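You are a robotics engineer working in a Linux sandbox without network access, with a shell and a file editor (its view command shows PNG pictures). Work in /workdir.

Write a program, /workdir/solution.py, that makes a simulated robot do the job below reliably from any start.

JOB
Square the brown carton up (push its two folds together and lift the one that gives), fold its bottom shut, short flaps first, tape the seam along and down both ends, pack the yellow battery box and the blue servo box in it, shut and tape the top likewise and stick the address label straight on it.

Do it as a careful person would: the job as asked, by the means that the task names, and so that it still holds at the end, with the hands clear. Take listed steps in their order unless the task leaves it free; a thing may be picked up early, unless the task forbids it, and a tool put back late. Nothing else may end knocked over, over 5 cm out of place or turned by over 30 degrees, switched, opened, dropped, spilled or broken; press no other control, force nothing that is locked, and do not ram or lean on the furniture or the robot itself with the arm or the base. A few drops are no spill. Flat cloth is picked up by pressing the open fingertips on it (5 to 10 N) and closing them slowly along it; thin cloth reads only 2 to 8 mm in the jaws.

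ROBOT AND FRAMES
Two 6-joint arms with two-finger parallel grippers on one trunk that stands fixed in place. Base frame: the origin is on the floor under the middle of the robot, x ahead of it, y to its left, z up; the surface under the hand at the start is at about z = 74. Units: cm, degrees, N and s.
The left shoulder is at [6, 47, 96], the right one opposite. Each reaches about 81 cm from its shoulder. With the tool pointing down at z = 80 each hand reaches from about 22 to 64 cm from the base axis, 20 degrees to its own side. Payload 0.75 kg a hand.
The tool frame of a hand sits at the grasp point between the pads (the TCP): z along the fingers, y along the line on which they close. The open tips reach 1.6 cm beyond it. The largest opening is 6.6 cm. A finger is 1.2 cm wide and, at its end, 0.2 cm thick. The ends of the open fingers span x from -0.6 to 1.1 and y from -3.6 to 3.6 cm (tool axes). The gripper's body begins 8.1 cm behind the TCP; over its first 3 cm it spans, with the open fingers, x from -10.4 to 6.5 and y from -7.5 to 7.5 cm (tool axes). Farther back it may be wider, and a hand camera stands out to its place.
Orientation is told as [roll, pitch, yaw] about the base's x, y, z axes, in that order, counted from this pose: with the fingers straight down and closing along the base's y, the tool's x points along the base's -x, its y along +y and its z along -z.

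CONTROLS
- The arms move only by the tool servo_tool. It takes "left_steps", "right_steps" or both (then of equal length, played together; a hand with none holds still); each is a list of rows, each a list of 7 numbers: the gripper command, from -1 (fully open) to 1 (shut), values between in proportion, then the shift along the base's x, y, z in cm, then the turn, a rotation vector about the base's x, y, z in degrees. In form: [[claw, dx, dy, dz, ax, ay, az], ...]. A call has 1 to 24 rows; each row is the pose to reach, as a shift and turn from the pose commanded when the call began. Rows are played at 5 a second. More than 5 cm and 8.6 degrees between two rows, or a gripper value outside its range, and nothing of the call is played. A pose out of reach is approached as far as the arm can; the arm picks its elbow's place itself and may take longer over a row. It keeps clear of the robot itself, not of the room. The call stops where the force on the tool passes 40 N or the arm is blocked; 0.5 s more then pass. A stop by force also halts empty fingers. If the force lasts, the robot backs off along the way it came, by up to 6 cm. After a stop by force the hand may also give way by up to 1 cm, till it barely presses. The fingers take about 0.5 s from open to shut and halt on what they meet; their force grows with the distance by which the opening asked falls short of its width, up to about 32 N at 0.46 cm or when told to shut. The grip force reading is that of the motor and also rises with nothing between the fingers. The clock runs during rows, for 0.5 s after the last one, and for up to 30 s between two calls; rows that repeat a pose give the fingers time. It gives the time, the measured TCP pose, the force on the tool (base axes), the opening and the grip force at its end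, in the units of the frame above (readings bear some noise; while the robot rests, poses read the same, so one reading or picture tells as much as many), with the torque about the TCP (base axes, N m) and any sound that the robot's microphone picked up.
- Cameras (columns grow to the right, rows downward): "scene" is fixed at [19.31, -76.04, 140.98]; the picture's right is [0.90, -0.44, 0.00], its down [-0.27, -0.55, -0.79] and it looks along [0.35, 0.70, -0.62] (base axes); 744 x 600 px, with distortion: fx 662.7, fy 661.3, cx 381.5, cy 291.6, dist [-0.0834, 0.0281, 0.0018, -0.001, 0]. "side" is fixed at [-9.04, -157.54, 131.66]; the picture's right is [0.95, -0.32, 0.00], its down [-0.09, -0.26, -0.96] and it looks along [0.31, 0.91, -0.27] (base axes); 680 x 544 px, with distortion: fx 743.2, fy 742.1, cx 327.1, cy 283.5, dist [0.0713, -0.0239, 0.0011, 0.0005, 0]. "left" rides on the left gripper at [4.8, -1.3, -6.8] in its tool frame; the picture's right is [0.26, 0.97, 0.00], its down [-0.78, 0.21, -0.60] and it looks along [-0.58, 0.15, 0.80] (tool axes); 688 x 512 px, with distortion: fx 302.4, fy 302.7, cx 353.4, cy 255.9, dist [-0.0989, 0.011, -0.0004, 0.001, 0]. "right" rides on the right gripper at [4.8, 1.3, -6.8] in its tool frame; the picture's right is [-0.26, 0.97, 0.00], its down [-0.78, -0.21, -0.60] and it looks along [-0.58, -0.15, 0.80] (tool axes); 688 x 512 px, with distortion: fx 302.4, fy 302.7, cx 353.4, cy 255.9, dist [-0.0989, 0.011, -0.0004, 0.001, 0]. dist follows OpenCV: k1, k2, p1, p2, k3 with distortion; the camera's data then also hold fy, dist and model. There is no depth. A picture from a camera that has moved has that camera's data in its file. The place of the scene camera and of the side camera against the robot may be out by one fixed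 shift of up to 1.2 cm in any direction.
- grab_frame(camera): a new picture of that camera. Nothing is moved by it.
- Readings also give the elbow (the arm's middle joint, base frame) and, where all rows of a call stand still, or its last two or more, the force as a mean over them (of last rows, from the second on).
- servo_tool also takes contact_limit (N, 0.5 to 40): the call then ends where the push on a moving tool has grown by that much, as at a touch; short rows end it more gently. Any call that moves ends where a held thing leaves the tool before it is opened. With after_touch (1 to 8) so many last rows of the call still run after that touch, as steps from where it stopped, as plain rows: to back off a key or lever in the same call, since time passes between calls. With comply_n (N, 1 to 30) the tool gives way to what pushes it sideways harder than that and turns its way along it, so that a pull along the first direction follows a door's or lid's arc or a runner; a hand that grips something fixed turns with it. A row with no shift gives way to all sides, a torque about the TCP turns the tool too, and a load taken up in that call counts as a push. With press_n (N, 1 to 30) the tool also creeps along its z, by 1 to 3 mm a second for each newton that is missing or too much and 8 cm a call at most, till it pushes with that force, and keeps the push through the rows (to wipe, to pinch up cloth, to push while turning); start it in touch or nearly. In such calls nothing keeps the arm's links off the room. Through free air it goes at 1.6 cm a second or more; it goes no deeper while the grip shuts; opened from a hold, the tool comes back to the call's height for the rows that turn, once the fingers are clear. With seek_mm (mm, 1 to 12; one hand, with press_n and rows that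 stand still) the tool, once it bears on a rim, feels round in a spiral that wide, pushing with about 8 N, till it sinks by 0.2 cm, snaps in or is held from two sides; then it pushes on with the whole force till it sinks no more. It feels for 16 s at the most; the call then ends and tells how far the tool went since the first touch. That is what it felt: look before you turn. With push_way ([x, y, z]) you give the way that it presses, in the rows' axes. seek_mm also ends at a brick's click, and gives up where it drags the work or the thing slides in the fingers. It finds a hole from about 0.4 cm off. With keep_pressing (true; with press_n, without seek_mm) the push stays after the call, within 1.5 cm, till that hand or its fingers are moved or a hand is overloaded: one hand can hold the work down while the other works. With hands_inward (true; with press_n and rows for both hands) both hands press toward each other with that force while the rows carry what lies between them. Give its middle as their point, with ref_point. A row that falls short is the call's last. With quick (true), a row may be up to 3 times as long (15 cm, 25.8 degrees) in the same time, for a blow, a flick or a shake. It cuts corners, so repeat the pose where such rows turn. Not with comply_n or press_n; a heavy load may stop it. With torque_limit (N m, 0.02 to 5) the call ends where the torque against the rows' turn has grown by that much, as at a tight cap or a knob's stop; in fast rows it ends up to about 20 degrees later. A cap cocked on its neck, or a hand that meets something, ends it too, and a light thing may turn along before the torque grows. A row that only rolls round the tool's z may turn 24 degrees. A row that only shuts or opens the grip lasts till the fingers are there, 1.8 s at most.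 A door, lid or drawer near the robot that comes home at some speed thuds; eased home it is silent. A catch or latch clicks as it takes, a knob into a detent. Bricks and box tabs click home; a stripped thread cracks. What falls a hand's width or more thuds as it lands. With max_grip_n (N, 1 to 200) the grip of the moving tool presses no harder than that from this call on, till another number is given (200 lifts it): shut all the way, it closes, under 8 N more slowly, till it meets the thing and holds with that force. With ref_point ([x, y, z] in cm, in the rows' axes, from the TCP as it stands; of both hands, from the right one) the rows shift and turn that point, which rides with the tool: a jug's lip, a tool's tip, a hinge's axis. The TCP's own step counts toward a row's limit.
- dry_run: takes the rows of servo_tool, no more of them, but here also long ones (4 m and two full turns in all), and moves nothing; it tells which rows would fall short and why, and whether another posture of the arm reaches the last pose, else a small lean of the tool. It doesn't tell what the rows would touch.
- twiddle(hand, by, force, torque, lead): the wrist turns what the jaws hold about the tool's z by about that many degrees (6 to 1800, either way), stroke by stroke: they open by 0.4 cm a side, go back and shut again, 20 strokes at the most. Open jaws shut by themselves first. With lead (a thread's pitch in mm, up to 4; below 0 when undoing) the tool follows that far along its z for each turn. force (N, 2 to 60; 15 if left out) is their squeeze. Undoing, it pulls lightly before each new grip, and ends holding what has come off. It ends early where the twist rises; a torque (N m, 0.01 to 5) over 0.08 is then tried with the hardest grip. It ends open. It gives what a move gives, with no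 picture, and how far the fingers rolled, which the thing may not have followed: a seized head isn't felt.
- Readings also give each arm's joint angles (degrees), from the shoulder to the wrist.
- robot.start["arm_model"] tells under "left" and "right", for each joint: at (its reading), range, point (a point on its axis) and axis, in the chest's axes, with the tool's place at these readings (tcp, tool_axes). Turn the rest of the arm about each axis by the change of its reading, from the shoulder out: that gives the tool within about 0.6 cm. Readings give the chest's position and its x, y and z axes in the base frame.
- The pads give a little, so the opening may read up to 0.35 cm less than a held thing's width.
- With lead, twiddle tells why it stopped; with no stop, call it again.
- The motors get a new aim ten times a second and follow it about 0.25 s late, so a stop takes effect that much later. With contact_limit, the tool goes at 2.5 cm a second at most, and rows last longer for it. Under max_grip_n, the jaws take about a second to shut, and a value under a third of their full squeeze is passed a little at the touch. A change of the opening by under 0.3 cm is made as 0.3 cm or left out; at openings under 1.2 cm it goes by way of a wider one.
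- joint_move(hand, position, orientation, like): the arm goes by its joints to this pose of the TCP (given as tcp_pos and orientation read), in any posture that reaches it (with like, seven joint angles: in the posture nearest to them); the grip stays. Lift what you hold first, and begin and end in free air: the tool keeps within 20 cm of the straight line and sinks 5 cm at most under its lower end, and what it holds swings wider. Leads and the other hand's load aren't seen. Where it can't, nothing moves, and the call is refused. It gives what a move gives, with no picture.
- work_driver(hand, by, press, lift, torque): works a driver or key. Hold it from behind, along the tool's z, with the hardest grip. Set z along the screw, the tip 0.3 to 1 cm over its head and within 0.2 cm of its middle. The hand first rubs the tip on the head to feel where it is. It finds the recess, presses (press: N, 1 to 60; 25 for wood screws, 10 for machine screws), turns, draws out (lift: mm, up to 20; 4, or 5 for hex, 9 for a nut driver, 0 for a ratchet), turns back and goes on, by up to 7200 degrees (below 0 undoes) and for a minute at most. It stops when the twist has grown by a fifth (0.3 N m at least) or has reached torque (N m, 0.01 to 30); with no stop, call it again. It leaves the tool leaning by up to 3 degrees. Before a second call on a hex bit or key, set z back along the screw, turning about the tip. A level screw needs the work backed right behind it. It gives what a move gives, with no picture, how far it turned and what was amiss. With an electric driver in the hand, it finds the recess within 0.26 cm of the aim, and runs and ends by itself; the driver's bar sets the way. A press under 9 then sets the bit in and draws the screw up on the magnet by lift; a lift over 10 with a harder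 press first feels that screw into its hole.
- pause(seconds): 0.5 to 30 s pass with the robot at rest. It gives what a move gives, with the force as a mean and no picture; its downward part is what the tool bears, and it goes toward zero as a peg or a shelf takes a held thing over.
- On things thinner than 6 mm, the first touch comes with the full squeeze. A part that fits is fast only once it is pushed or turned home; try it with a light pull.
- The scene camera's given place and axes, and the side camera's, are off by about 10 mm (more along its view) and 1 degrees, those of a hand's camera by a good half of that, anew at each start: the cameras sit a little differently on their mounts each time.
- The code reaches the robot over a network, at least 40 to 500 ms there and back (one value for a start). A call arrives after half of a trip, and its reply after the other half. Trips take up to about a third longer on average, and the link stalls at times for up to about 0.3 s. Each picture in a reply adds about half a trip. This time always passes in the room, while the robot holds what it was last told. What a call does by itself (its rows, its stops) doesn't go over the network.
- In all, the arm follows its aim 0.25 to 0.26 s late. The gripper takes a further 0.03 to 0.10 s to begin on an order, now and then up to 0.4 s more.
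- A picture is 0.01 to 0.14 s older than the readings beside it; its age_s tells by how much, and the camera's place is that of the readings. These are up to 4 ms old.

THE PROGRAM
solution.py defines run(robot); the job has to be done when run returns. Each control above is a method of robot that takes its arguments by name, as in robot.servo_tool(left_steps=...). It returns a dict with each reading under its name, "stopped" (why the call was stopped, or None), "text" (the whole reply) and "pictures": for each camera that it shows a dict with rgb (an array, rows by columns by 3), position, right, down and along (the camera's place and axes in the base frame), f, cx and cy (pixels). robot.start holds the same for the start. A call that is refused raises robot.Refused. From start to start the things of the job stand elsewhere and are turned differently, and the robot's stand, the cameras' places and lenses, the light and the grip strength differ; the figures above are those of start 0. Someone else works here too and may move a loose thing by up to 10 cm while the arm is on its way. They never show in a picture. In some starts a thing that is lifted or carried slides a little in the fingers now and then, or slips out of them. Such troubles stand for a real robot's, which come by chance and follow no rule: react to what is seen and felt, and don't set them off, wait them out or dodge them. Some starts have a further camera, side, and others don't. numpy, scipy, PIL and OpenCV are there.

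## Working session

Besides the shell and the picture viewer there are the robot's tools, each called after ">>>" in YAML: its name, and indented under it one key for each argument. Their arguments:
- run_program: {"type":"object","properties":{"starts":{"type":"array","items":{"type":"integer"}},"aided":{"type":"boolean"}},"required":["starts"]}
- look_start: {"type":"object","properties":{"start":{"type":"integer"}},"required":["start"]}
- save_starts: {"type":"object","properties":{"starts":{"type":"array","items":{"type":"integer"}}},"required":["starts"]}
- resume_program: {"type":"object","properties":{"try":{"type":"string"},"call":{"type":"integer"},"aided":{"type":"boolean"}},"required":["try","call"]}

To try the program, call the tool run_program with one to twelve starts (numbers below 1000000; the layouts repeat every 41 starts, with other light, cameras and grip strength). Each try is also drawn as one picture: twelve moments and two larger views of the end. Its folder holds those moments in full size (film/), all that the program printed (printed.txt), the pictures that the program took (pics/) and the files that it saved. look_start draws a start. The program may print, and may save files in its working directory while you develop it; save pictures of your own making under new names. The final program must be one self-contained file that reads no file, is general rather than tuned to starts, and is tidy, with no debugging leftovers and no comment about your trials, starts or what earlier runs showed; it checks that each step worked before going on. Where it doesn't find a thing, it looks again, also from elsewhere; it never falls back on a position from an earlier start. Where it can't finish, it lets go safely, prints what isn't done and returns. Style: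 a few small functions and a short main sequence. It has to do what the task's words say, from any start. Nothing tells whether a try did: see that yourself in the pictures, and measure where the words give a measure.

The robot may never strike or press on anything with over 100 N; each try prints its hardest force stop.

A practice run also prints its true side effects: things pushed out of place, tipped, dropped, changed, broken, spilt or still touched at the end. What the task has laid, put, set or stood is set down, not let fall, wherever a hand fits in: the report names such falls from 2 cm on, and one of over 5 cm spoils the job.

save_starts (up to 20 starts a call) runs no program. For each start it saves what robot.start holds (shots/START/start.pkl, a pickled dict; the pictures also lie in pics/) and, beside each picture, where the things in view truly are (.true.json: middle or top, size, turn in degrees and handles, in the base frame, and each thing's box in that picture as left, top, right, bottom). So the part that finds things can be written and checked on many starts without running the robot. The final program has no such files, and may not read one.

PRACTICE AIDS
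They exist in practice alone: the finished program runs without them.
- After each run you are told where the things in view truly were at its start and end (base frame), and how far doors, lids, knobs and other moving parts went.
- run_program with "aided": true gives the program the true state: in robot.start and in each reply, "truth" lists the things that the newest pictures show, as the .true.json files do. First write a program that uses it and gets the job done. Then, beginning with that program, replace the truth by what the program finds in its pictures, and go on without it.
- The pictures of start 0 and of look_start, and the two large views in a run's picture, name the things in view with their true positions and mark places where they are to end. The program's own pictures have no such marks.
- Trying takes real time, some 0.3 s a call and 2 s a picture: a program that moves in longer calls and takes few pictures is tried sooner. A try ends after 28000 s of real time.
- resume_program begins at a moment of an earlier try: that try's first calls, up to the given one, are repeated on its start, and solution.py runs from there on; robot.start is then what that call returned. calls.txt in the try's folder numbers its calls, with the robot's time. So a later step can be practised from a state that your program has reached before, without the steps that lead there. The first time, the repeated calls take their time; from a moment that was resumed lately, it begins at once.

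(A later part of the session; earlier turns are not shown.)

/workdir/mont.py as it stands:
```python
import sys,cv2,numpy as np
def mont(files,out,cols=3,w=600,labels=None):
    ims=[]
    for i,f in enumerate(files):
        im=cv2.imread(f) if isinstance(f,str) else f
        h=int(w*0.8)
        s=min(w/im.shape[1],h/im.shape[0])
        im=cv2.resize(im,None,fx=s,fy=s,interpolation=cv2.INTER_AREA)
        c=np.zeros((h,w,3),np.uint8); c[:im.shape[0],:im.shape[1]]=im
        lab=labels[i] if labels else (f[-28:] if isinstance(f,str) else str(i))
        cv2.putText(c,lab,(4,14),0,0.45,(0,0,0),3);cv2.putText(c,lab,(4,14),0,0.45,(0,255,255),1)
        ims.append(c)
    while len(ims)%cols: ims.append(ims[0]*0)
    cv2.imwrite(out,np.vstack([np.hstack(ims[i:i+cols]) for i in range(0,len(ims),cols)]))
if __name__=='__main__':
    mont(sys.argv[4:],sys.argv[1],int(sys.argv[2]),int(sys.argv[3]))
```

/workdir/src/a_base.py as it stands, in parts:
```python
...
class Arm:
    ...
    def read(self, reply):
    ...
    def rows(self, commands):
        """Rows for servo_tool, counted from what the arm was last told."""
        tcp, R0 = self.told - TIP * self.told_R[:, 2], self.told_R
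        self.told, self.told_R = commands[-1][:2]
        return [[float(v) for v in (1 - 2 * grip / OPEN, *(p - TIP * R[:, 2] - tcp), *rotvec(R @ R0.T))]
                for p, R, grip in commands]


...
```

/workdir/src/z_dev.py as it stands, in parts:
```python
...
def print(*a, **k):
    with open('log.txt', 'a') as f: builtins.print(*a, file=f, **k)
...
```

```bash
cd /workdir; python3 s.py 129; grep -hE "   hang" runs/129_*/log.txt | cut -c1-60; for s in 255 256; do echo $s; sed -n '/^== 6/,/^== 7/p' runs/129_start$s/log.txt | grep -E "aim\(|heard|standing|tape \[|FAIL" | cut -c1-120 | head -42; done
```

```text
### 129_start253 END
   drags 1 prises 1 pushes 1 creases 4 snaps 2 standing 0.71 seat 0.95 confirm 0.96 hang 1.03 tape 4.5/6.7 8.0/8.0
### 129_start254 END
  s2 the yellow box is not in the fingers <- park_boxes park_box pick_box [95]
  s2 MOVED? yellow [32.2   2.93 37.42] [37.79  9.   37.96]
   drags 1 prises 1 pushes 1 creases 4 snaps 2 standing 0.69 seat 1.04 confirm 0.89 hang 0.84 tape 4.2/4.5 8.0/8.0
### 129_start255 END
  s8 the yellow box is not in the fingers <- pack_yellow pack_box pick_box [649]
  s8 MOVED? yellow [ 48.12 -44.87  19.78] [ 57.56 -48.01  19.73]
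  s8 the yellow box does not lie ready <- pack_box pick_box plan_packing [667]
   drags 2 prises 2 pushes 1 creases 4 snaps 2 standing 0.77 seat 0.95 confirm 0.79 hang 0.97 tape 6.5/6.5 8.0/8.0
### 129_start256 END
  s6 the tape does not run along the seam and down both ends <- shut_and_tape [457]
   drags 1 prises 1 pushes 1 creases 4 snaps 3 standing 0.75 seat 0.98 confirm 0.85 hang 0.94 tape 4.5/2.5 6.5/6.5 8.0/8.0
### 129_start257 END
  s2 MOVED? blue [36.63  4.64 79.8 ] [31.64  8.39 78.12]
   drags 1 prises 1 pushes 1 creases 4 snaps 2 standing 0.69 seat 0.99 confirm 0.70 hang 0.92 tape 4.7/6.5 8.0/4.7
### 129_start258 END
   drags 1 prises 1 pushes 1 creases 4 snaps 2 standing 0.81 seat 1.01 confirm 0.82 hang 0.85 tape 4.5/6.5 8.0/4.7
### 129_start259 END
   drags 1 prises 1 pushes 1 creases 4 snaps 2 standing 0.79 seat 0.96 confirm 0.54 hang 0.98 tape 4.5/6.5 8.0/8.0
### 129_start260 END
  s6 a move was cut short (stopped in row 5 (right hand): the held thing left the tool; the commanded pose is now t <- check [469]
  s6 MOVED? gun [ 45. -58.   0.] [ 46.91 -64.27   9.58]
  s12 a thing is not where it was seen <- stick_label take_label confirm [845]
  s12 a thing is not where it was seen <- stick_label take_label confirm [880]
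  s12 a thing is not where it was seen <- stick_label take_label confirm [915]
   drags 1 prises 1 pushes 1 creases 4 snaps 2 standing 0.76 seat 0.99 confirm 0.24 hang 0.94 tape 4.5/6.7 8.0/8.0
   hang [-0.14  0.08  1.06 17.35] 1.03
   hang [-0.01  0.33  1.31 19.4 ] 0.84
   hang [-0.18  0.09  1.29 17.19] 0.97
   hang [ 0.32  0.21  0.68 19.42] 0.94
   hang [ 0.07  0.03  0.39 17.69] 0.92
   hang [ 0.09  0.37 -0.16 18.57] 0.85
   hang [-0.23  0.27  1.07 17.82] 0.98
   hang [-0.29  0.11  0.89 18.58] 0.94
255
   standing [ 36.81 -12.69 -53.04  86.27   0.2  104.54 -14.92 105.  ] 0.96
   standing [ 36.78 -11.57 -19.42  86.32   0.55 103.11 -14.73 102.3 ] 0.86
   standing [ 36.47 -11.93 -19.96  87.94  90.86 103.11  90.62 102.3 ] 0.9
    ![516]  heard: rip
[516]  aim(8.4 -0.0 -5.1) hand(10.7 -0.3 -5.0) F(13 8 -3) w 2.27 q(20 37 -55)
[517]  aim(8.1 0.0 -4.1) hand(10.3 -0.5 -4.2) F(7 1 -10) w 2.27 q(19 39 -53)
    ![518]  heard: rip
[518]  aim(8.1 0.0 -1.5) hand(10.1 -0.4 -1.6) F(5 1 -10) w 2.29 q(17 43 -51)
[519]  aim(8.4 -0.0 0.3) hand(9.3 0.0 0.7) F(-3 -6 -7) w 2.29 q(17 48 -48)
[520]  aim(9.4 -0.0 1.6) hand(9.7 0.3 1.5) F(-5 -8 -9) w 2.2 q(18 50 -48)
[521]  aim(8.4 -0.0 1.2) hand(8.7 0.4 1.3) F(7 10 0) w 2.2 q(17 49 -47)
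    ![522]  heard: rip
[522]  aim(8.4 -0.0 -1.0) hand(8.9 1.2 0.9) F(4 5 10) w 2.2 q(19 45 -49)
    ![523]  heard: rip, rip
[523]  aim(0.5 -0.0 -1.0) hand(1.6 0.8 0.9) F(4 7 6) w 2.2 q(2 38 -31)
    ![525]  heard: rip
[525] L aside aim(0.5 -0.0 -1.0) hand(1.5 0.8 0.9) F(3 5 7) w 2.2 q(2 38 -31)
    ![526]  heard: rip
[526]  aim(-5.0 -0.0 -0.8) hand(-4.0 0.6 0.9) F(1 8 5) w 2.2 q(-14 39 -11)
    ![527]  heard: rip
[527]  aim(-11.0 -0.0 -0.8) hand(-9.7 0.5 0.9) F(3 -3 -0) w 2.2 q(-26 42 4)
[528]  aim(-12.5 -0.0 0.7) hand(-12.0 0.2 1.3) F(2 -8 -9) w 2.2 q(-26 46 7)
[529]  aim(-13.5 -0.0 0.7) hand(-13.0 0.1 0.8) F(4 -7 -7) w 2.2 q(-46 53 22)
[530]  aim(-14.0 -0.0 0.7) hand(-13.6 0.1 1.0) F(5 -6 -6) w 2.2 q(-62 64 34)
[531]  aim(-14.0 -0.0 0.5) hand(-13.6 0.3 0.7) F(7 -6 -4) w 2.2 q(-74 74 40)
[532]  aim(-14.0 0.9 -1.2) hand(-13.8 1.3 -1.1) F(-6 7 -6) w 2.2 q(-78 69 43)
[533]  aim(-11.5 0.9 -1.3) hand(-11.5 1.4 -1.1) F(-9 8 -5) w 2.2 q(-80 66 45)
[534]  aim(-9.7 0.9 -1.3) hand(-10.0 1.4 -1.4) F(-9 7 -6) w 2.34 q(-81 64 46)
    ![535]  heard: rip
[535]  aim(-9.1 0.9 -1.3) hand(-9.6 1.5 -1.4) F(-10 6 -5) w 2.39 q(-82 63 46)
[536]  aim(-9.1 0.9 -1.8) hand(-9.5 1.4 -2.0) F(-5 1 0) w 2.39 q(-82 63 48)
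[537]  aim(-8.9 0.9 -3.6) hand(-9.4 1.6 -3.6) F(-6 0 -0) w 2.39 q(-84 62 51)
[538]  aim(-14.0 0.9 -3.6) hand(-13.4 1.0 -3.1) F(6 -7 -4) w 2.39 q(-80 68 48)
[539]  aim(-17.5 -0.0 -1.0) hand(-17.0 0.1 -0.7) F(-1 0 -9) w 2.39 q(-67 70 39)
    ![540]  heard: snap
[540]  aim(-17.5 -0.0 5.0) hand(-17.1 0.4 5.1) F(-1 0 -9) w 2.38 q(-45 63 21)
[541]  aim(-5.0 -20.0 8.0) hand(-4.7 -19.8 8.3) F(-0 2 -9) w 2.3 q(14 66 -41)
   standing [ 36.41 -11.95 -19.74  87.81  90.   103.11  90.   102.3 ] 0.95
   tape [0.   0.03 0.77 0.76 0.78 0.79 0.7  0.71 0.74 0.75 0.76 0.77 0.81 0.8  0.8  0.79 0.79 0.79 0.8  0.8  0.79 0.72 0
256
   standing [ 36.18 -10.62 -54.4   87.04   1.73 107.68 -13.4  107.17] 1.01
   standing [ 36.61 -11.59 -20.1   87.3    0.99 100.96 -13.43 100.39] 0.92
   standing [ 36.61 -11.94 -20.26  87.86  90.63 100.96  90.38 100.39] 0.85
[396]  aim(8.4 0.0 -5.1) hand(10.9 -0.8 -5.2) F(15 10 -2) w 2.19 q(12 47 -43)
    ![397]  heard: rip
[397]  aim(8.1 0.0 -4.1) hand(10.0 -0.8 -4.3) F(8 1 -10) w 2.22 q(12 49 -42)
    ![398]  heard: rip
[398]  aim(8.1 0.0 -1.5) hand(10.0 -0.7 -1.6) F(6 0 -10) w 2.22 q(11 54 -41)
[399]  aim(8.4 0.0 0.3) hand(9.3 -0.3 0.6) F(-3 -7 -8) w 2.21 q(11 58 -39)
[400]  aim(9.4 0.0 1.6) hand(9.4 -0.1 1.7) F(-6 -7 -10) w 2.17 q(12 61 -39)
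[401]  aim(8.4 0.0 1.2) hand(8.5 -0.0 0.9) F(7 9 1) w 2.17 q(12 60 -38)
    ![402]  heard: rip
[402]  aim(8.4 0.0 -1.0) hand(8.8 0.5 0.8) F(4 6 10) w 2.17 q(12 55 -39)
    ![403]  heard: rip, rip
[403]  aim(0.5 -0.0 -1.0) hand(1.5 0.5 0.8) F(4 7 8) w 2.17 q(-2 51 -23)
[405] L aside aim(0.5 -0.0 -1.0) hand(1.3 0.5 0.8) F(3 4 6) w 2.17 q(-2 50 -22)
    ![406]  heard: rip, rip
[406]  aim(-5.0 -0.0 -0.8) hand(-4.0 0.3 0.8) F(3 7 6) w 2.17 q(-16 51 -6)
    ![407]  heard: rip
[407]  aim(-11.0 -0.0 -0.8) hand(-9.9 0.4 0.8) F(3 -7 1) w 2.17 q(-24 55 7)
[408]  aim(-12.5 -0.0 0.7) hand(-12.2 -0.2 1.0) F(2 -7 -9) w 2.17 q(-24 59 9)
[409]  aim(-13.5 -0.0 0.7) hand(-13.4 -0.2 1.0) F(3 -5 -6) w 2.17 q(-41 66 23)
[410]  aim(-14.0 -0.0 0.7) hand(-13.9 -0.1 0.8) F(5 -6 -6) w 2.17 q(-57 75 33)
[411]  aim(-14.0 -0.0 0.5) hand(-13.8 -0.0 0.5) F(6 -5 -5) w 2.17 q(-68 84 40)
[412]  aim(-14.0 0.9 -1.2) hand(-13.8 0.9 -1.4) F(-6 7 -6) w 2.17 q(-71 79 43)
    ![413]  heard: rip
[413]  aim(-11.5 0.9 -1.3) hand(-11.7 1.0 -1.6) F(-9 6 -5) w 2.17 q(-72 76 44)
[414]  aim(-9.7 0.9 -1.3) hand(-10.7 1.1 -1.8) F(-12 6 -5) w 2.24 q(-73 74 45)
[415]  aim(-9.1 0.9 -1.3) hand(-10.4 1.2 -1.9) F(-13 5 -5) w 2.27 q(-74 73 46)
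[416]  aim(-9.1 2.5 -1.3) hand(-10.3 2.6 -2.0) F(-13 5 -6) w 2.27 q(-80 62 47)
[417]  aim(-8.5 1.7 -1.3) hand(-9.6 2.1 -1.6) F(-3 -5 -4) w 2.27 q(-78 67 47)
[418]  aim(-8.5 1.7 -1.8) hand(-9.5 1.9 -2.2) F(-7 1 -1) w 2.27 q(-78 67 48)
[419]  aim(-8.3 1.7 -3.6) hand(-9.5 2.0 -3.8) F(-8 -0 0) w 2.27 q(-80 66 51)
[420]  aim(-14.0 1.7 -3.6) hand(-13.7 1.7 -3.4) F(6 -5 -3) w 2.25 q(-76 73 48)
[421]  aim(-17.5 -0.0 -1.0) hand(-17.2 -0.1 -0.8) F(5 -6 -5) w 2.25 q(-61 80 39)
    ![422]  heard: snap
[422]  aim(-17.5 -0.0 5.0) hand(-17.3 0.1 5.1) F(-2 1 -8) w 2.25 q(-41 76 21)
[423]  aim(-5.0 -20.0 8.0) hand(-4.9 -20.0 8.5) F(1 3 -9) w 2.24 q(8 77 -32)
   standing [ 37.38 -12.21 -17.44  88.03  90.   100.96  90.   100.39] 0.89
   tape [0.01 0.   0.   0.   0.02 0.77 0.73 0.73 0.75 0.76 0.77 0.78 0.77 0.78 0.78 0.74 0.75 0.74 0.75 0.74 0.75 0.64 0
FAILED at ['1768 shut_and_tape']
   standing [ 37.4  -12.23 -17.26  88.29  90.   100.96  90.   100.39] 0.92
```

```bash
cd /workdir; cat > t11.py <<'EOF'
import glob, re, numpy as np
for d in sorted(glob.glob('runs/12[4589]_*')):
    t = open(d + '/log.txt').read(); out = []
    for seg in re.findall(r'seat \[.*?tape \[.*?\] \[.*?\]', t, re.S):
        rip = set(re.findall(r'!\[(\d+)\]\s+heard: .*rip', seg)); rows = re.findall(r'\[(\d+)\]\s+aim\((.*?)\) hand\((.*?)\)', seg)
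        legs = re.findall(r'float64\((.*?)\)', seg)[-2:]
        i = next((k for k, r in enumerate(rows) if r[1].startswith('-11.5')), None)
        if i is None: continue
        j = next(k for k, r in enumerate(rows) if k > i and r[1].startswith('-14'))
        far = ''.join('R' if r[0] in rip else '.' for r in rows[:4]); near = ''.join('R' if r[0] in rip else '.' for r in rows[i - 1:j])
        seat = seg[6:seg.index(']')].split()[0]
        out.append(f"{seat[:4]} {far} h{rows[0][2].split()[0]},{rows[0][2].split()[2]} {near:8} {'/'.join(legs)}")
    c = re.search(r'== 3.*?confirm \[.*?\] ([\d.]+)', t, re.S)
    print(d[5:].replace('_start', '/'), c and c.group(1), ' | '.join(out))
EOF
python3 t11.py; grep -E "confirm" runs/129_start260/log.txt; python3 mont.py v/a.png 2 600 runs/129_start260/84[5-9]_fail*
```

```text
124/208 0.88 45.5 .... h9.8,-4.7 ........ 4.5/6.5 | 46.1 .... h9.8,-4.6 ......   8.0/8.0
124/209 0.64 46.1 .... h10.4,-4.5 .......  4.2/6.7 | 44.5 .... h10.2,-4.3 .....    8.0/8.0
124/212 0.89 45.2 .... h10.3,-4.1 ......   4.2/4.7 | 45.3 .... h10.0,-4.2 ......   4.5/8.0
124/216 0.94 47.1 .... h10.7,-4.5 .....    6.7/6.5 | 47.6 .... h10.7,-4.4 .....    8.0/8.0
124/220 0.92 49.4 .... h10.5,-4.4 ......   4.5/6.0 | 47.9 .... h10.2,-4.3 ......   8.0/8.0
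124/222 0.9 42.1 .... h10.7,-4.3 .....    4.5/6.5 | 43.4 .... h10.9,-4.1 .......  8.0/8.0
124/223 0.88 48.1 .... h10.7,-4.4 .....    6.5/4.7 | 48.8 .... h10.5,-4.2 .....    4.7/8.0
124/224 0.99 47.4 .... h10.2,-4.4 ........ 6.2/6.5 | 48.5 .... h10.2,-4.2 ......   8.0/8.0
124/225 None 
124/231 None 
124/232 0.93 49.0 .... h10.5,-4.6 .....    6.5/6.5 | 47.8 .... h10.2,-4.5 ......   8.0/8.0
124/233 0.84 49.7 .... h10.5,-4.4 .....    6.7/6.5 | 47.1 .... h10.7,-4.4 .....    8.0/8.0
125/225 0.85 46.4 .... h10.6,-4.2 ......   4.5/6.5 | 46.4 .... h10.4,-4.3 .....    8.0/8.0
125/231 0.93 47.5 .... h10.2,-4.1 .....    6.5/6.7
125/234 0.86 46.4 .... h10.5,-4.7 ......   6.5/6.2 | 47.0 .... h10.2,-4.4 .....    8.0/8.0
125/236 0.95 45.2 .... h10.4,-4.2 ......   6.5/6.5
125/237 0.89 49.8 .... h10.6,-4.7 .....    4.5/6.5 | 51.4 .... h10.7,-4.2 .....    8.0/4.7
125/238 0.81 46.3 .... h10.4,-4.4 .....    4.5/6.5 | 47.1 .... h10.6,-4.4 .....    8.0/8.0
125/240 0.92 43.6 .... h10.6,-3.8 ......   4.2/6.5 | 44.6 .... h10.3,-4.3 .....    8.0/8.0
125/241 0.94 51.8 .... h10.5,-4.6 .....    4.5/6.2 | 50.3 .... h10.4,-4.5 .....    8.0/8.0
125/242 1.0 47.6 .... h10.7,-4.5 .....    6.5/6.2 | 47.8 .... h10.4,-4.4 .....    8.0/8.0
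128/231 0.9 47.0 RRR. h10.5,-4.1 ...R.R   6.5/6.5 | 49.6 R.R. h10.6,-3.8 ..R.R    8.0/8.0
128/236 0.96 46.5 R.R. h10.6,-4.4 ..R.R    6.5/6.5 | 44.2 R.R. h10.5,-4.3 ..R..    8.0/8.0
128/244 0.96 46.7 RRR. h10.7,-4.5 ..R.R    6.5/6.2 | 46.7 R.R. h10.5,-4.4 ..R.R    8.0/8.0
128/245 0.94 49.3 R.R. h10.5,-4.4 ..R.R    6.5/6.2 | 50.3 R.RR h10.5,-4.0 ..R..    8.0/8.0
128/249 0.95 47.3 ..R. h10.3,-4.7 ....R..  4.5/6.7 | 47.1 R... h10.1,-4.5 ...R.R   8.0/8.0
128/250 0.74 44.6 .R.. h10.4,-4.1 ..R.R    4.2/6.7 | 44.4 R.R. h10.3,-4.4 ..R.R    8.0/8.0
128/251 0.89 50.5 R.R. h10.5,-4.3 ..R.R    4.5/6.5 | 45.6 R.R. h9.9,-4.3 ...R.R   8.0/8.0
128/252 0.98 48.9 R.R. h11.0,-4.6 ..R.R    6.5/6.5 | 49.0 R.R. h10.8,-4.2 ..R..    8.0/8.0
129/253 0.96 47.3 ..R. h10.3,-5.0 ...R..   4.5/6.7 | 46.5 R... h10.2,-4.2 ..R.R    8.0/8.0
129/254 0.89 50.5 ..RR h10.4,-5.1 .R...... 4.2/4.5 | 47.8 R.RR h10.6,-4.5 ..R..    8.0/8.0
129/255 0.9 47.9 R.R. h10.7,-5.0 ...R..   6.5/6.5 | 47.3 R.R. h10.3,-4.2 ...R.R   8.0/8.0
129/256 0.85 53.7 .RR. h10.9,-5.2 .R...... 4.5/2.5 | 47.2 .RR. h10.6,-5.0 ..RR.    6.5/6.5 | 47.2 R.R. h10.6,-4.5 ..R..    8.0/8.0
129/257 0.72 46.9 ..R. h10.7,-5.1 ..R.R    4.7/6.5 | 47.7 R.R. h10.6,-4.4 ..R..    8.0/4.7
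129/258 0.82 49.6 ..R. h10.8,-5.1 ..R.R    4.5/6.5 | 48.5 R.R. h10.6,-4.3 ..R..    8.0/4.7
129/259 0.87 49.1 ..R. h10.4,-4.8 ...R.R   4.5/6.5 | 49.8 R.R. h10.3,-4.3 ...R.R   8.0/8.0
129/260 0.92 48.3 ..R. h10.8,-5.1 ..R.R    4.5/6.7 | 46.7 R.R. h10.5,-4.6 ..R.R    8.0/8.0
   confirm [ 0.22 -0.76  0.3 ] 0.92
   confirm [-0.09 -0.33  0.28] 0.3
FAILED at ['2020 stick_label', '1915 take_label', '888 confirm']
   confirm [-0.16  0.05  0.56] 0.24
FAILED at ['2020 stick_label', '1915 take_label', '888 confirm']
   confirm [-0.13 -0.33 -0.16] 0.3
FAILED at ['2020 stick_label', '1915 take_label', '888 confirm']
   confirm [-1.81  2.2   0.03] 0.74
```

View /workdir/v/a.png

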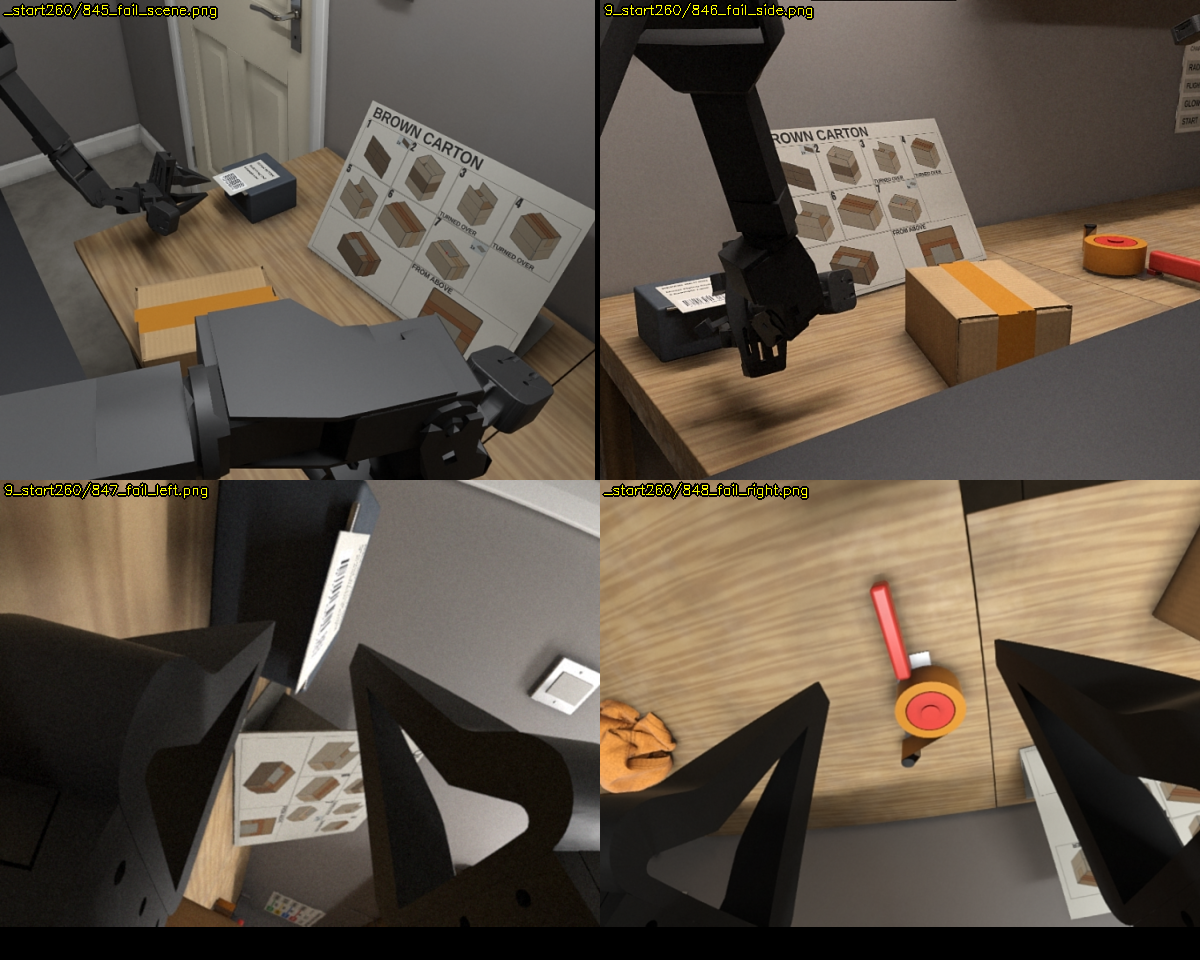

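```bash
cd /workdir && grep -n "confirm" src/*.py && grep -n "def run_tape" -A95 src/h_tape.py
```

```text
src/e_clear.py:30:def confirm(bot, arm, shape, frame, leeway=1.5):
src/e_clear.py:33:    print('   confirm', pose - frame.pose, round(score, 2))  #DEV
src/f_square.py:125:    carton = confirm(bot, R, flat_carton, carton)
src/j_label.py:14:    confirm(bot, arm, lambda x: placed(FEEDER, x), label, 2.3)      # this view is too flat to correct the place by
101:def run_tape(bot, carton):
102-    """Rolls a strip up the far end, along the seam and down the near end, and cuts it."""
103-    def roll(*stops, step=0.6):
104-        """Tells whether tape was heard to come off the roll."""
105-        bot.heard = ''
106-        for stop in stops:
107-            bot.check(bot.go({R: [rolling(carton, seat, *stop)]}, step=step, sweep=3))
108-            gt(bot, '')  #DEV
109-        return 'rip' in bot.heard
110-
111-    L, R = bot.arms
112-    bot.carton = carton  #DEV
113-    bot.travel({R: rolling(carton, SEAT, 15, 7, 78, -12)})
114-    bot.reach({R: [rolling(carton, SEAT, 15, 5, 78)]})
115-    seat = see_seat(bot)
116-    bot.seat = seat  #DEV
117-    start, end = (-5.1, -3.6) if carton.rim == ON_FLAPS else (-4.5, -2.7)       # how far down the two ends it goes
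118-    for u in (8.4, 7.6, 6.8):
119-        bot.reach({R: [rolling(carton, seat, 14.5, start, 78)]}, step=1.5)
120-        if roll((u, start, 78), (u - 0.3, start + 1, 78), (u - 0.3, -1.5, 78), (u, 0.3, 78)):
121-            break
122-        roll((14.5, 0, 78))
123-    else:
124-        raise Trouble('the tape does not take hold')
125-    roll((9.4, 1.6, 78), (8.4, 1.2, 78))
126-    if not roll((8.4, -1, 78), (0.5, -1, 75)):
127-        raise Trouble('no tape comes off along the seam')
128-    bot.taped, bot.flaps[[RIGHT, LEFT]] = True, 90
129-    aside = (*HOLD, 1), (-4, 5, 1), (-1, 5.2, 1), (-1, 5.2, -3)
130-    bot.check(bot.go({L: [holding_down(carton, *stop) for stop in aside]}, step=0.7))
131-    gt(bot, 'L aside')  #DEV
132-    roll((-5, -0.8, 72), (-11, -0.8, 72), (-12.5, 0.7, 72), (-13.5, 0.7, 60), (-14, 0.7, 45), (-14, 0.5, 28), step=1)
133-    roll((-14, -1.2, 28, 0.9, 5), (-11.5, -1.3, 28, 0.9, 5))
134-    for u, *askew in ((-9.7, 0.9, 5), (-9.1, 0.9, 5), (-9.1, 2.5, 16), (-8.5, 1.7, 11)):
135-        if roll((u, -1.3, 28, *askew)):     # pushed against the wall, the gun gives sideways in the fingers
136-            break
137-    roll((u, -1.8, 28, *askew), (u + 0.2, end, 28, *askew))
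138-    roll((-14, end, 28, *askew), (-17.5, -1, 40), (-17.5, 5, 60), step=1)
139-    roll((-5, 8, 78, -20), step=2.5)
140-
141-
142-def see_tape(bot, carton):
143-    """How far down both ends the strip runs unbroken from the middle of the seam; below 0 it ends before the rim."""
144-    half = np.r_[0:9.3:0.25, 11.3:18.4:0.25]
145-    along, v = np.meshgrid(np.r_[-half[::-1], half], (-5, -4.5, -4, 4, 4.5, 5, -1, -0.5, 0, 0.5, 1))
146-    down = np.abs(along) - LENGTH / 2 - CARD
147-    points = (carton.at(0, 0, carton.rim + CARD) + v[..., None] * carton.v - np.maximum(down, 0)[..., None] * UP
148-              + np.clip(along, -LENGTH / 2 - CARD, LENGTH / 2 + CARD)[..., None] * carton.u)
149-    contrast = 0
150-    make_way(bot, bot.R)
151-    for end in (1, -1):
152-        view, = look(bot, bot.R, carton.at(end * LENGTH / 2, 0, carton.rim - 1), 23 - 2 * end,
153-                     0.3 * carton.v - (1.05 * end + 0.15) * carton.u - UP)
154-        cv2.imwrite(f'{bot.robot.calls}_leg{end}.png', view.rgb[..., ::-1])  #DEV
155-        colour = np.log(view.sample(cv2.GaussianBlur(view.rgb, (0, 0), 1), points) + 8.0)
156-        redness = colour[..., 0] - colour[..., 2]
157-        step = ndimage.median_filter(np.median(redness[6:], 0) - np.median(redness[:6], 0), 5)
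158-        contrast = np.maximum(contrast, step * (end * along[0] > -LENGTH / 2))
159-    print('   tape', contrast[::5], [down[0, (contrast < 0.12) & (along[0] * end > 0)].min(initial=8).round(1) for end in (1, -1)])  #DEV
160-    return down[0, contrast < 0.12].min(initial=8)
161-
162-
163-def shut_and_tape(bot):
164-    if not bot.taped and min(bot.flaps) > 80:
165-        bot.flaps[[RIGHT, LEFT]] = 50       # let go before they were taped, they have sprung back
166-    if bot.L.busy: bot.flaps[[RIGHT, LEFT]] = 89  #DEV
167-    carton = shut_long_flaps(bot)
168-    ck(bot, 'mid')  #DEV
169-    lift_gun(bot)
170-    try:
171-        run_tape(bot, carton)
172-    except Trouble:
173-        bot.R.rest()
174-        bot.move(bot.R, point(bot.R.aim, 112) - 4 * carton.v, step=1.5, free=True)
175-        raise
176-    finally:
177-        lay_gun(bot)
178-    withdraw(bot, bot.L)
179-    carton = see_standing(bot)
180-    leg = see_tape(bot, carton)
181-    if leg < 3.5:
182-        bot.taped = leg > -9
183-        raise Trouble('the tape does not run along the seam and down both ends')
```

```bash
cd /workdir && cat rep.py && cat src/j_label.py && grep -n "def confirm" -A28 src/e_clear.py
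```

```text
"""rep(file, old, new): exact unique replacement; cut(file, marker, new): replace from marker to the end; swap(file, a, b, new): from a up to b"""
def _f(name):
    import glob; (p,) = glob.glob(f'/workdir/src/{name}*.py'); return p
def rep(name, old, new):
    p = _f(name); s = open(p).read(); assert s.count(old) == 1, (name, s.count(old), old); open(p, 'w').write(s.replace(old, new))
def cut(name, marker, new):
    p = _f(name); s = open(p).read(); assert s.count(marker) == 1, (name, s.count(marker), marker); open(p, 'w').write(s[:s.index(marker)] + new)
def swap(name, a, b, new):
    p = _f(name); s = open(p).read(); assert s.count(a) == 1, (name, s.count(a), a); i = s.index(a); j = s.index(b, i + 1); open(p, 'w').write(s[:i] + new + s[j:])


# ---------------------------------------------------------------- the label

LABEL_GRIP = 3.9        # from its middle toward the end that stands out of the feeder


def take_label(bot):
    """The left fingers pinch the label's free end and draw it off its backing."""
    arm, label = bot.L, locate(bot, 'label')
    R = arm.easier(label.at(0, -LABEL_GRIP, 7.5), blade(label.v, 18))
    bot.travel({arm: (label.at(0, -11, 17), R, 3)})
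    bot.reach({arm: [(label.at(0, -8, 7.9),)]})
    confirm(bot, arm, lambda x: placed(FEEDER, x), label, 2.3)      # this view is too flat to correct the place by
    bot.reach({arm: [(label.at(0, -7, 7.8),), (label.at(0, 0.25 - LABEL_GRIP, 7.8),)]}, step=0.6)
    bot.grip(arm, SHUT)
    lt(bot, 'shut')  #DEV
    bot.check(bot.go({arm: [(label.at(0, v, height),) for v, height in ((-6, 8.7), (-11, 11), (-14, 14), (-16, 20))]},
                     step=0.6, free=True))
    arm.busy = True


def see_label_hang(bot):
    """How far the label has slid across and along the left fingers, and how far it has turned between them."""
    def shape(x):
        faces = []
        for across, along, turned, droop in x:
            side, ahead, flat = (R @ turn(Y, turned)).T[[0, 2, 1]]
            fold = p + (across - 3.8) * side + (along + LABEL_GRIP - 1.9) * ahead
            faces.append([face(fold, 7.6 * side, -3.8 * ahead),
                          face(fold, 7.6 * side, 7.6 * (cos(droop) * ahead - np.sign(flat[2]) * sin(droop) * flat))])
        return np.array(faces)

    views = look(bot, bot.R, bot.L.p + 4 * bot.L.R[:, 2], 25, [-0.5, 0.4, -1], [-0.1, 0.8, -1])
    p, R = bot.L.p, bot.L.R
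    x, score = fit(views, shape, (0, 0, 0, 14), (0.6, 0.5, 8, 8), 1000, 0.6)
    print('   hang', x, round(score, 2))  #DEV
    cv2.imwrite('hang.png', np.hstack([draw(v, shape(x[None])[0]) for v in views]))  #DEV
    if score < 0.6:
        raise Trouble('the label is not in the fingers')
    return x[:3]


def label_spot(bot, carton):
    """Where the label goes: onto the front flap, as the leaflet shows it, as far as the left hand reaches."""
    for side in np.arange(-3, 0.1, 0.5):
        spot = Carton(np.r_[carton.at(0, side, 0)[:2], carton.pose[2], 90, carton.flaps], carton.rim)
        if np.linalg.norm(bot.L.wrist(spot.at(1.3, 0, spot.rim + 8.1), blade(spot.u, 36))) < 59.3:
            break
    return spot


def dabbing(spot, u, gap, opening):
    return spot.at(u, 0, spot.rim + gap), turn(UP, spot.pose[2]) @ DOWN, opening


def lay_label(bot, spot):
    """The label's far end goes down first. The right hand holds it down while the left one slips out from under it."""
    def holding(angle, back=0.0, opening=SHUT):
        p = spot.at(6 - (5.5 + LABEL_GRIP) * cos(angle), 0, spot.rim + (5.5 + LABEL_GRIP) * sin(angle))
        return p - nominal @ [across, 0, along] - back * axes[:, 2], axes, opening

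    L, R = bot.arms
    axes = nominal = min((blade(spot.u, 36) @ roll for roll in (np.eye(3), FLIP)), key=lambda a: -a[:, 0] @ L.R[:, 0])
    across = along = 0
    stand_aside(bot, R)
    above = holding(65)[0] + 2.5 * spot.v
    bot.reach({L: [(point(above, L.aim[2]), axes), (above,)]}, step=1.5)
    across, along, turned = see_label_hang(bot)
    axes = nominal @ turn(Y, -turned)
    bot.travel({R: (spot.at(6, -8, spot.rim + 12), *dabbing(spot, 0, 0, 4)[1:])})
    bot.reach({L: [holding(60)]}, step=0.8)
    bot.check(bot.go({L: [holding(a) for a in range(55, 10, -5)] + [holding(8)]}, step=0.4))
    lt(bot, 'laid', ('side',))  #DEV
    bot.reach({R: [dabbing(spot, 4.1, 5, 4), dabbing(spot, 4.1, 1.2, 4)]})
    dabs = (4.1, -0.5), (4.1, 1.2), (0.9, 1.2), (0.9, -0.5)
    bot.check(bot.go({R: [dabbing(spot, u, gap, 4) for u, gap in dabs]}, step=0.5))
    lt(bot, 'held', ('side',))  #DEV
    bot.check(bot.go({L: [holding(8, 0, 1), holding(8, 0, 1), holding(8, 4, 1)]}, step=0.4))
    lt(bot, 'out', ('side',))  #DEV
    L.busy = False
    bot.check(bot.move(L, L.aim + 15 * spot.v + 8 * UP, free=True))
    stand_aside(bot, L)
    bot.check(bot.move(R, R.aim + 3 * UP, free=True))


def smooth_label(bot, label):
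    """Both fingertips press the label down all over, from its middle outward."""
    arm = bot.R
    bot.reach({arm: [dabbing(label, 0, 4, 2), dabbing(label, 0, 0.5, 2)]})
    bot.check(bot.move(arm, *dabbing(label, 0, -0.1, 2), step=0.5))
    bot.bear(arm, 12)
    depth = label.local(arm.aim)[2] - label.rim
    for opening, u in itertools.product((2, 5.6), (0, -2.5, -4.7, 2.5, 4.7)):
        bot.check(bot.go({arm: [(point(arm.aim, TABLE + label.rim + 1.8),), dabbing(label, u, 1.8, opening),
                                dabbing(label, u, depth, opening)]}, step=0.8))
        tr(bot, 'dab')  #DEV
    rise(bot, arm)


def see_stuck_label(bot, carton):
    """The label's place on the carton; None if no white paper is there."""
    spot, top = label_spot(bot, carton), carton.rim
    make_way(bot, bot.R)
    views = look(bot, bot.R, carton.at(0, -1, top), 24, 0.2 * carton.v - UP)
    paper, card = (np.median(warmth(views, np.array([[carton.at(u, v, top) for u in range(-4, 5)] for v in rows])))
                   for rows in ((-3, -2, -1), (5.5, 6.5)))
    pose, score = fit(views, lambda x: placed(block((11.4, 7.6, top))[:1], x), spot.pose, (1.5, 1, 6), 2000, 0.6)
    print('   stuck', carton.local(point(pose, 0))[:2], round(pose[2] - spot.pose[2], 1), round(score, 2), round(paper, 2), round(card, 2), 'aim', carton.local(spot.at(0, 0, 0))[1].round(1))  #DEV
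    if paper > card - 0.2:
        return None
    return Carton(np.r_[pose, 90, carton.flaps], top) if score > 0.9 else spot


def stick_label(bot):
    carton = see_standing(bot)
    label = see_stuck_label(bot, carton)
    if label is None:
        take_label(bot)
        ck(bot, 'mid')  #DEV
        carton = see_standing(bot)
        lay_label(bot, label_spot(bot, carton))
        label = see_stuck_label(bot, carton)
    if label is not None:
        smooth_label(bot, label)
        label = see_stuck_label(bot, carton)
    if label is None:
        raise Trouble('the label is not on the carton')
    if abs(label.pose[2] - carton.pose[2]) > 8:
        print('The label is not straight.')
30:def confirm(bot, arm, shape, frame, leeway=1.5):
31-    """A last look from where the hand is, just before it touches a thing. Gives the thing's frame."""
32-    pose, score = fit([photo(bot, arm)], shape, frame.pose, (0.5, 0.5, 2), 500, 1)
33-    print('   confirm', pose - frame.pose, round(score, 2))  #DEV
34-    if score < 0.4 or np.any(np.abs(pose - frame.pose) / (1, 1, 5.3) > leeway):
35-        raise Trouble('a thing is not where it was seen')
36-    return Frame(pose)
37-
38-
39-def make_way(bot, arm):
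40-    """The other hand stands aside, and this one is high."""
41-    other = bot.L if arm is bot.R else bot.R
42-    if abs(other.p[1]) < 30 and not other.busy:
43-        stand_aside(bot, other)
44-    if arm.p[2] < 88:
45-        rise(bot, arm, height=89)
46-
47-
48-def take_stock(bot):
49-    views = survey(bot)
50-    for name, finder in FINDERS.items():
51-        bot.places[name] = finder(views)
52-    bot.edge = find_edge(views)
53-    print('edge', bot.edge)  #DEV
54-    gauge(bot)  #DEV
55-    for name in FINDERS:
56-        if bot.places[name] is None:
57-            locate(bot, name)
58-    corners = flat_carton(np.array([bot.places['carton'], opening_place(bot)]))
```

```bash
cd /workdir && grep -n "confirm(" src/*.py && grep -n "start, end = " src/h_tape.py && grep -n "def locate" -A32 src/*.py | cut -c1-170 && cat t12.py | head -40
```

```text
src/e_clear.py:30:def confirm(bot, arm, shape, frame, leeway=1.5):
src/f_square.py:125:    carton = confirm(bot, R, flat_carton, carton)
src/j_label.py:14:    confirm(bot, arm, lambda x: placed(FEEDER, x), label, 2.3)      # this view is too flat to correct the place by
117:    start, end = (-5.1, -3.6) if carton.rim == ON_FLAPS else (-4.5, -2.7)       # how far down the two ends it goes
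src/e_clear.py:12:def locate(bot, name, finder=None):
src/e_clear.py-13-    """Looks for a thing where it was last seen, and else all over the table."""
src/e_clear.py-14-    finder = finder or FINDERS[name]
src/e_clear.py-15-    places = [(arm, xy) for arm in bot.arms for xy in SWEEP[arm.side] if not arm.busy]
src/e_clear.py-16-    if bot.places.get(name) is not None:
src/e_clear.py-17-        xy = bot.places[name][:2]
src/e_clear.py-18-        places.sort(key=lambda place: np.linalg.norm(place[1] - xy))
src/e_clear.py-19-        places.insert(0, (bot.L if xy[1] > 6 else bot.R, xy))
src/e_clear.py-20-    for arm, xy in places:
src/e_clear.py-21-        make_way(bot, arm)
src/e_clear.py-22-        pose = finder(look(bot, arm, point(xy, TABLE + 2), 32 if name in ('gun', 'carton') else 27))
src/e_clear.py-23-        if pose is not None:
src/e_clear.py-24-            versus(name, pose, bot.places.get(name))  #DEV
src/e_clear.py-25-            bot.places[name] = pose
src/e_clear.py-26-            return Frame(pose)
src/e_clear.py-27-    raise Trouble(f'not to be seen: {name}')
src/e_clear.py-28-
src/e_clear.py-29-
src/e_clear.py-30-def confirm(bot, arm, shape, frame, leeway=1.5):
src/e_clear.py-31-    """A last look from where the hand is, just before it touches a thing. Gives the thing's frame."""
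src/e_clear.py-32-    pose, score = fit([photo(bot, arm)], shape, frame.pose, (0.5, 0.5, 2), 500, 1)
src/e_clear.py-33-    print('   confirm', pose - frame.pose, round(score, 2))  #DEV
src/e_clear.py-34-    if score < 0.4 or np.any(np.abs(pose - frame.pose) / (1, 1, 5.3) > leeway):
src/e_clear.py-35-        raise Trouble('a thing is not where it was seen')
src/e_clear.py-36-    return Frame(pose)
src/e_clear.py-37-
src/e_clear.py-38-
src/e_clear.py-39-def make_way(bot, arm):
src/e_clear.py-40-    """The other hand stands aside, and this one is high."""
src/e_clear.py-41-    other = bot.L if arm is bot.R else bot.R
src/e_clear.py-42-    if abs(other.p[1]) < 30 and not other.busy:
src/e_clear.py-43-        stand_aside(bot, other)
src/e_clear.py-44-    if arm.p[2] < 88:
exec(open('/workdir/mock.py').read())
def see_label_hang(bot): return HANG
far = []; sides = []
def case(pose, hang):
    def f(b):
        global HANG; HANG = hang
        b.rim = UPRIGHT; c = Carton(np.r_[pose, 90, 90, 100, 90, 100], UPRIGHT); b.places['carton'] = pose
        lab = Frame((56, 8, -90)); R = b.L.easier(lab.at(0, -LABEL_GRIP, 7.5), blade(lab.v, 18)); b.put(b.L, lab.at(0, -16, 20), R); b.L.busy = True
        sp = label_spot(b, c); sides.append(c.local(sp.at(0,0,0))[1]); lay_label(b, sp)
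        far.append(max(np.linalg.norm(b.L.wrist(*b.L.forward(r[5]))) for r in b.rec if r[1] == 'l'))
    return (fm(pose) + fm(hang), f)
report('label', [case(p, h) for p in ring_((36.7, -12.2, -20), 1.3, 4) + [np.array((36.7, -12.2, -20))] for h in ((0, 0, 0), (0.5, 1.3, 2), (-0.5, -0.5, -2))])
_print(np.sort(far).round(1))
_print(np.array(sides[::3]))
```

```bash
cd /workdir && grep -n "def versus" -A14 src/z_dev.py | cut -c1-200; ls -d runs/* 2>/dev/null | tail -3; ls | head -80 | tr '\n' ' '; cat s.py | head -40
```

```text
71:def versus(name, pose, was):
72-    t = TRUTH.get(NAMES[name])
73-    if was is not None and np.linalg.norm((pose - was)[:2]) > 2: print('MOVED?', name, was, pose)
74-    if t: print('   seen', name, pose, 'err', (pose - mapped(t['centre']))[:2], round(wrap(pose[2] - t['yaw'] - GAUGE[0][2], 180), 1), 'z', t['centre'][2])
75-def fm(v, n=1): return '(' + ' '.join(f'{x:.{n}f}' for x in v) + ')'
76-def tr(bot, tag=''):
77-    s = f'[{bot.robot.calls}] {tag}'; F = Frame(bot.places.get('carton', (0, 0, 0)))
78-    for a in bot.arms:
79-        if a.p[2] < 99 and abs(a.p[1]) < 40: s += f' {a.side[0].upper()}{fm(F.local(a.p))} lag{fm(F.local(a.aim) - F.local(a.p))} F{fm(F.local(a.force) - F.local(0 * UP), 0)}'
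80-    for n, t in sorted(TRUTH.items()):
81-        if 'now' in t and abs(t['now']) > 0.9 and n not in ('back wall', 'right wall') and not (getattr(bot, 'rim', 0) == UPRIGHT and 'top' not in n): s += f' {"".join(w[0] for w in n.split())}={t[
82-    t = TRUTH.get('brown carton')
83-    if t: s += f' C{fm(mapped(t["centre"]))} {t["yaw"] + GAUGE[0][2]:.0f} t{t.get("tilt")}'
84-    print(s)
85-def glob_(p):
runs/129_start258
runs/129_start259
runs/129_start260
NOTES.md b.sh ba.py ba2.py ba3.py cam.py crop.py dev.py e.py e_flip.py e_flip2.py ed1.py ed2.py ed3.py ed4.py ed5.py final final.py fit.py gun.py k2.py k3.py kin.py l.sh lay.py lay2.py lib.py m.sh mock.py mont.py o.py off.py old pick_survey.py pics probe.pk rep.py runs s.py shots solution.py src start0 summ.py t.py t10.py t11.py t12.py t2.py t3.py t4.py t5.py t6.py t7.py t8.py t9.py tp.py v """summary of a run's logs: s.py [run]"""
import sys, glob, re
n = sys.argv[1] if len(sys.argv) > 1 else max(int(d.split('/')[-1].split('_')[0]) for d in glob.glob('/workdir/runs/*'))
for d in sorted(glob.glob(f'/workdir/runs/{int(n):03}_*')):
    try: L = open(d + '/log.txt').read().split('\n')
    except OSError: continue
    print('###', d.split('/')[-1], L[-2][:40]); step = 0; extra = []
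    for i, l in enumerate(L):
        if l.startswith('=='): step = int(l.split()[1])
        if l.startswith('FAILED'): print(f'  s{step} {L[i-1][:110]} <- {" ".join(re.findall(r"[a-z_]+", l[10:])[-3:])} {L[i+1].split("]")[0]}]')
        elif l.startswith('MOVED'): print(f'  s{step}', l[:110])
        elif l.startswith('   slip') and (max(map(abs, map(float, re.findall(r'-?\d+\.\d*', l)[:3]))) > 0.6): print(f'  s{step}', l[:110])
        elif l.startswith('BUG'): print('  BUG', *[x for x in L[i:] if x.strip()][-4:], sep='\n    ')
        elif '![' in l and 'stopped' in l and not ('held thing' in l and step in (5, 10)) and not (i + 2 < len(L) and L[i + 2].startswith('FAILED')): print(f'  s{step}', l.strip()[:110])
        elif '![' in l and 'heard' in l and re.sub(r'rip|heard|[^a-z]', '', l) not in ('', 'snap'): print(f'  s{step}', l.strip()[:110])
        elif l.startswith('   tape'):
            extra.append('/'.join(re.findall(r'-?\d+\.\d', l.split('] [')[1].replace('float64', ''))))
        elif l.startswith('   stuck') and float(l.split()[-1]) > 0.9: extra.append(l.strip())
    def low(tag): 
        v = [float(l.split()[-1]) for l in L if l.startswith('   ' + tag)]; return f'{tag} {min(v):.2f}' if v else ''
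    print('  ', 'drags', sum(' dragged' in l for l in L), 'prises', sum(' pinned' in l for l in L), 'pushes', sum('closed in' in l for l in L), 'creases', sum('] closed 0' in l or '] closed 1' in l for l in L), 'snaps', sum(l.count('snap') for l in L), *[low(t) for t in ('standing', 'seat', 'confirm', 'hang')], 'tape', *extra)
```

```bash
cd /workdir && grep -h "^MOVED" runs/*/log.txt runs/*/printed.txt 2>/dev/null | awk '{print $2}' | sort | uniq -c; grep -l "seen label" runs/*/log.txt | wc -l
```

```text
     10 blue
      6 carton
      6 gun
      6 yellow
57
```

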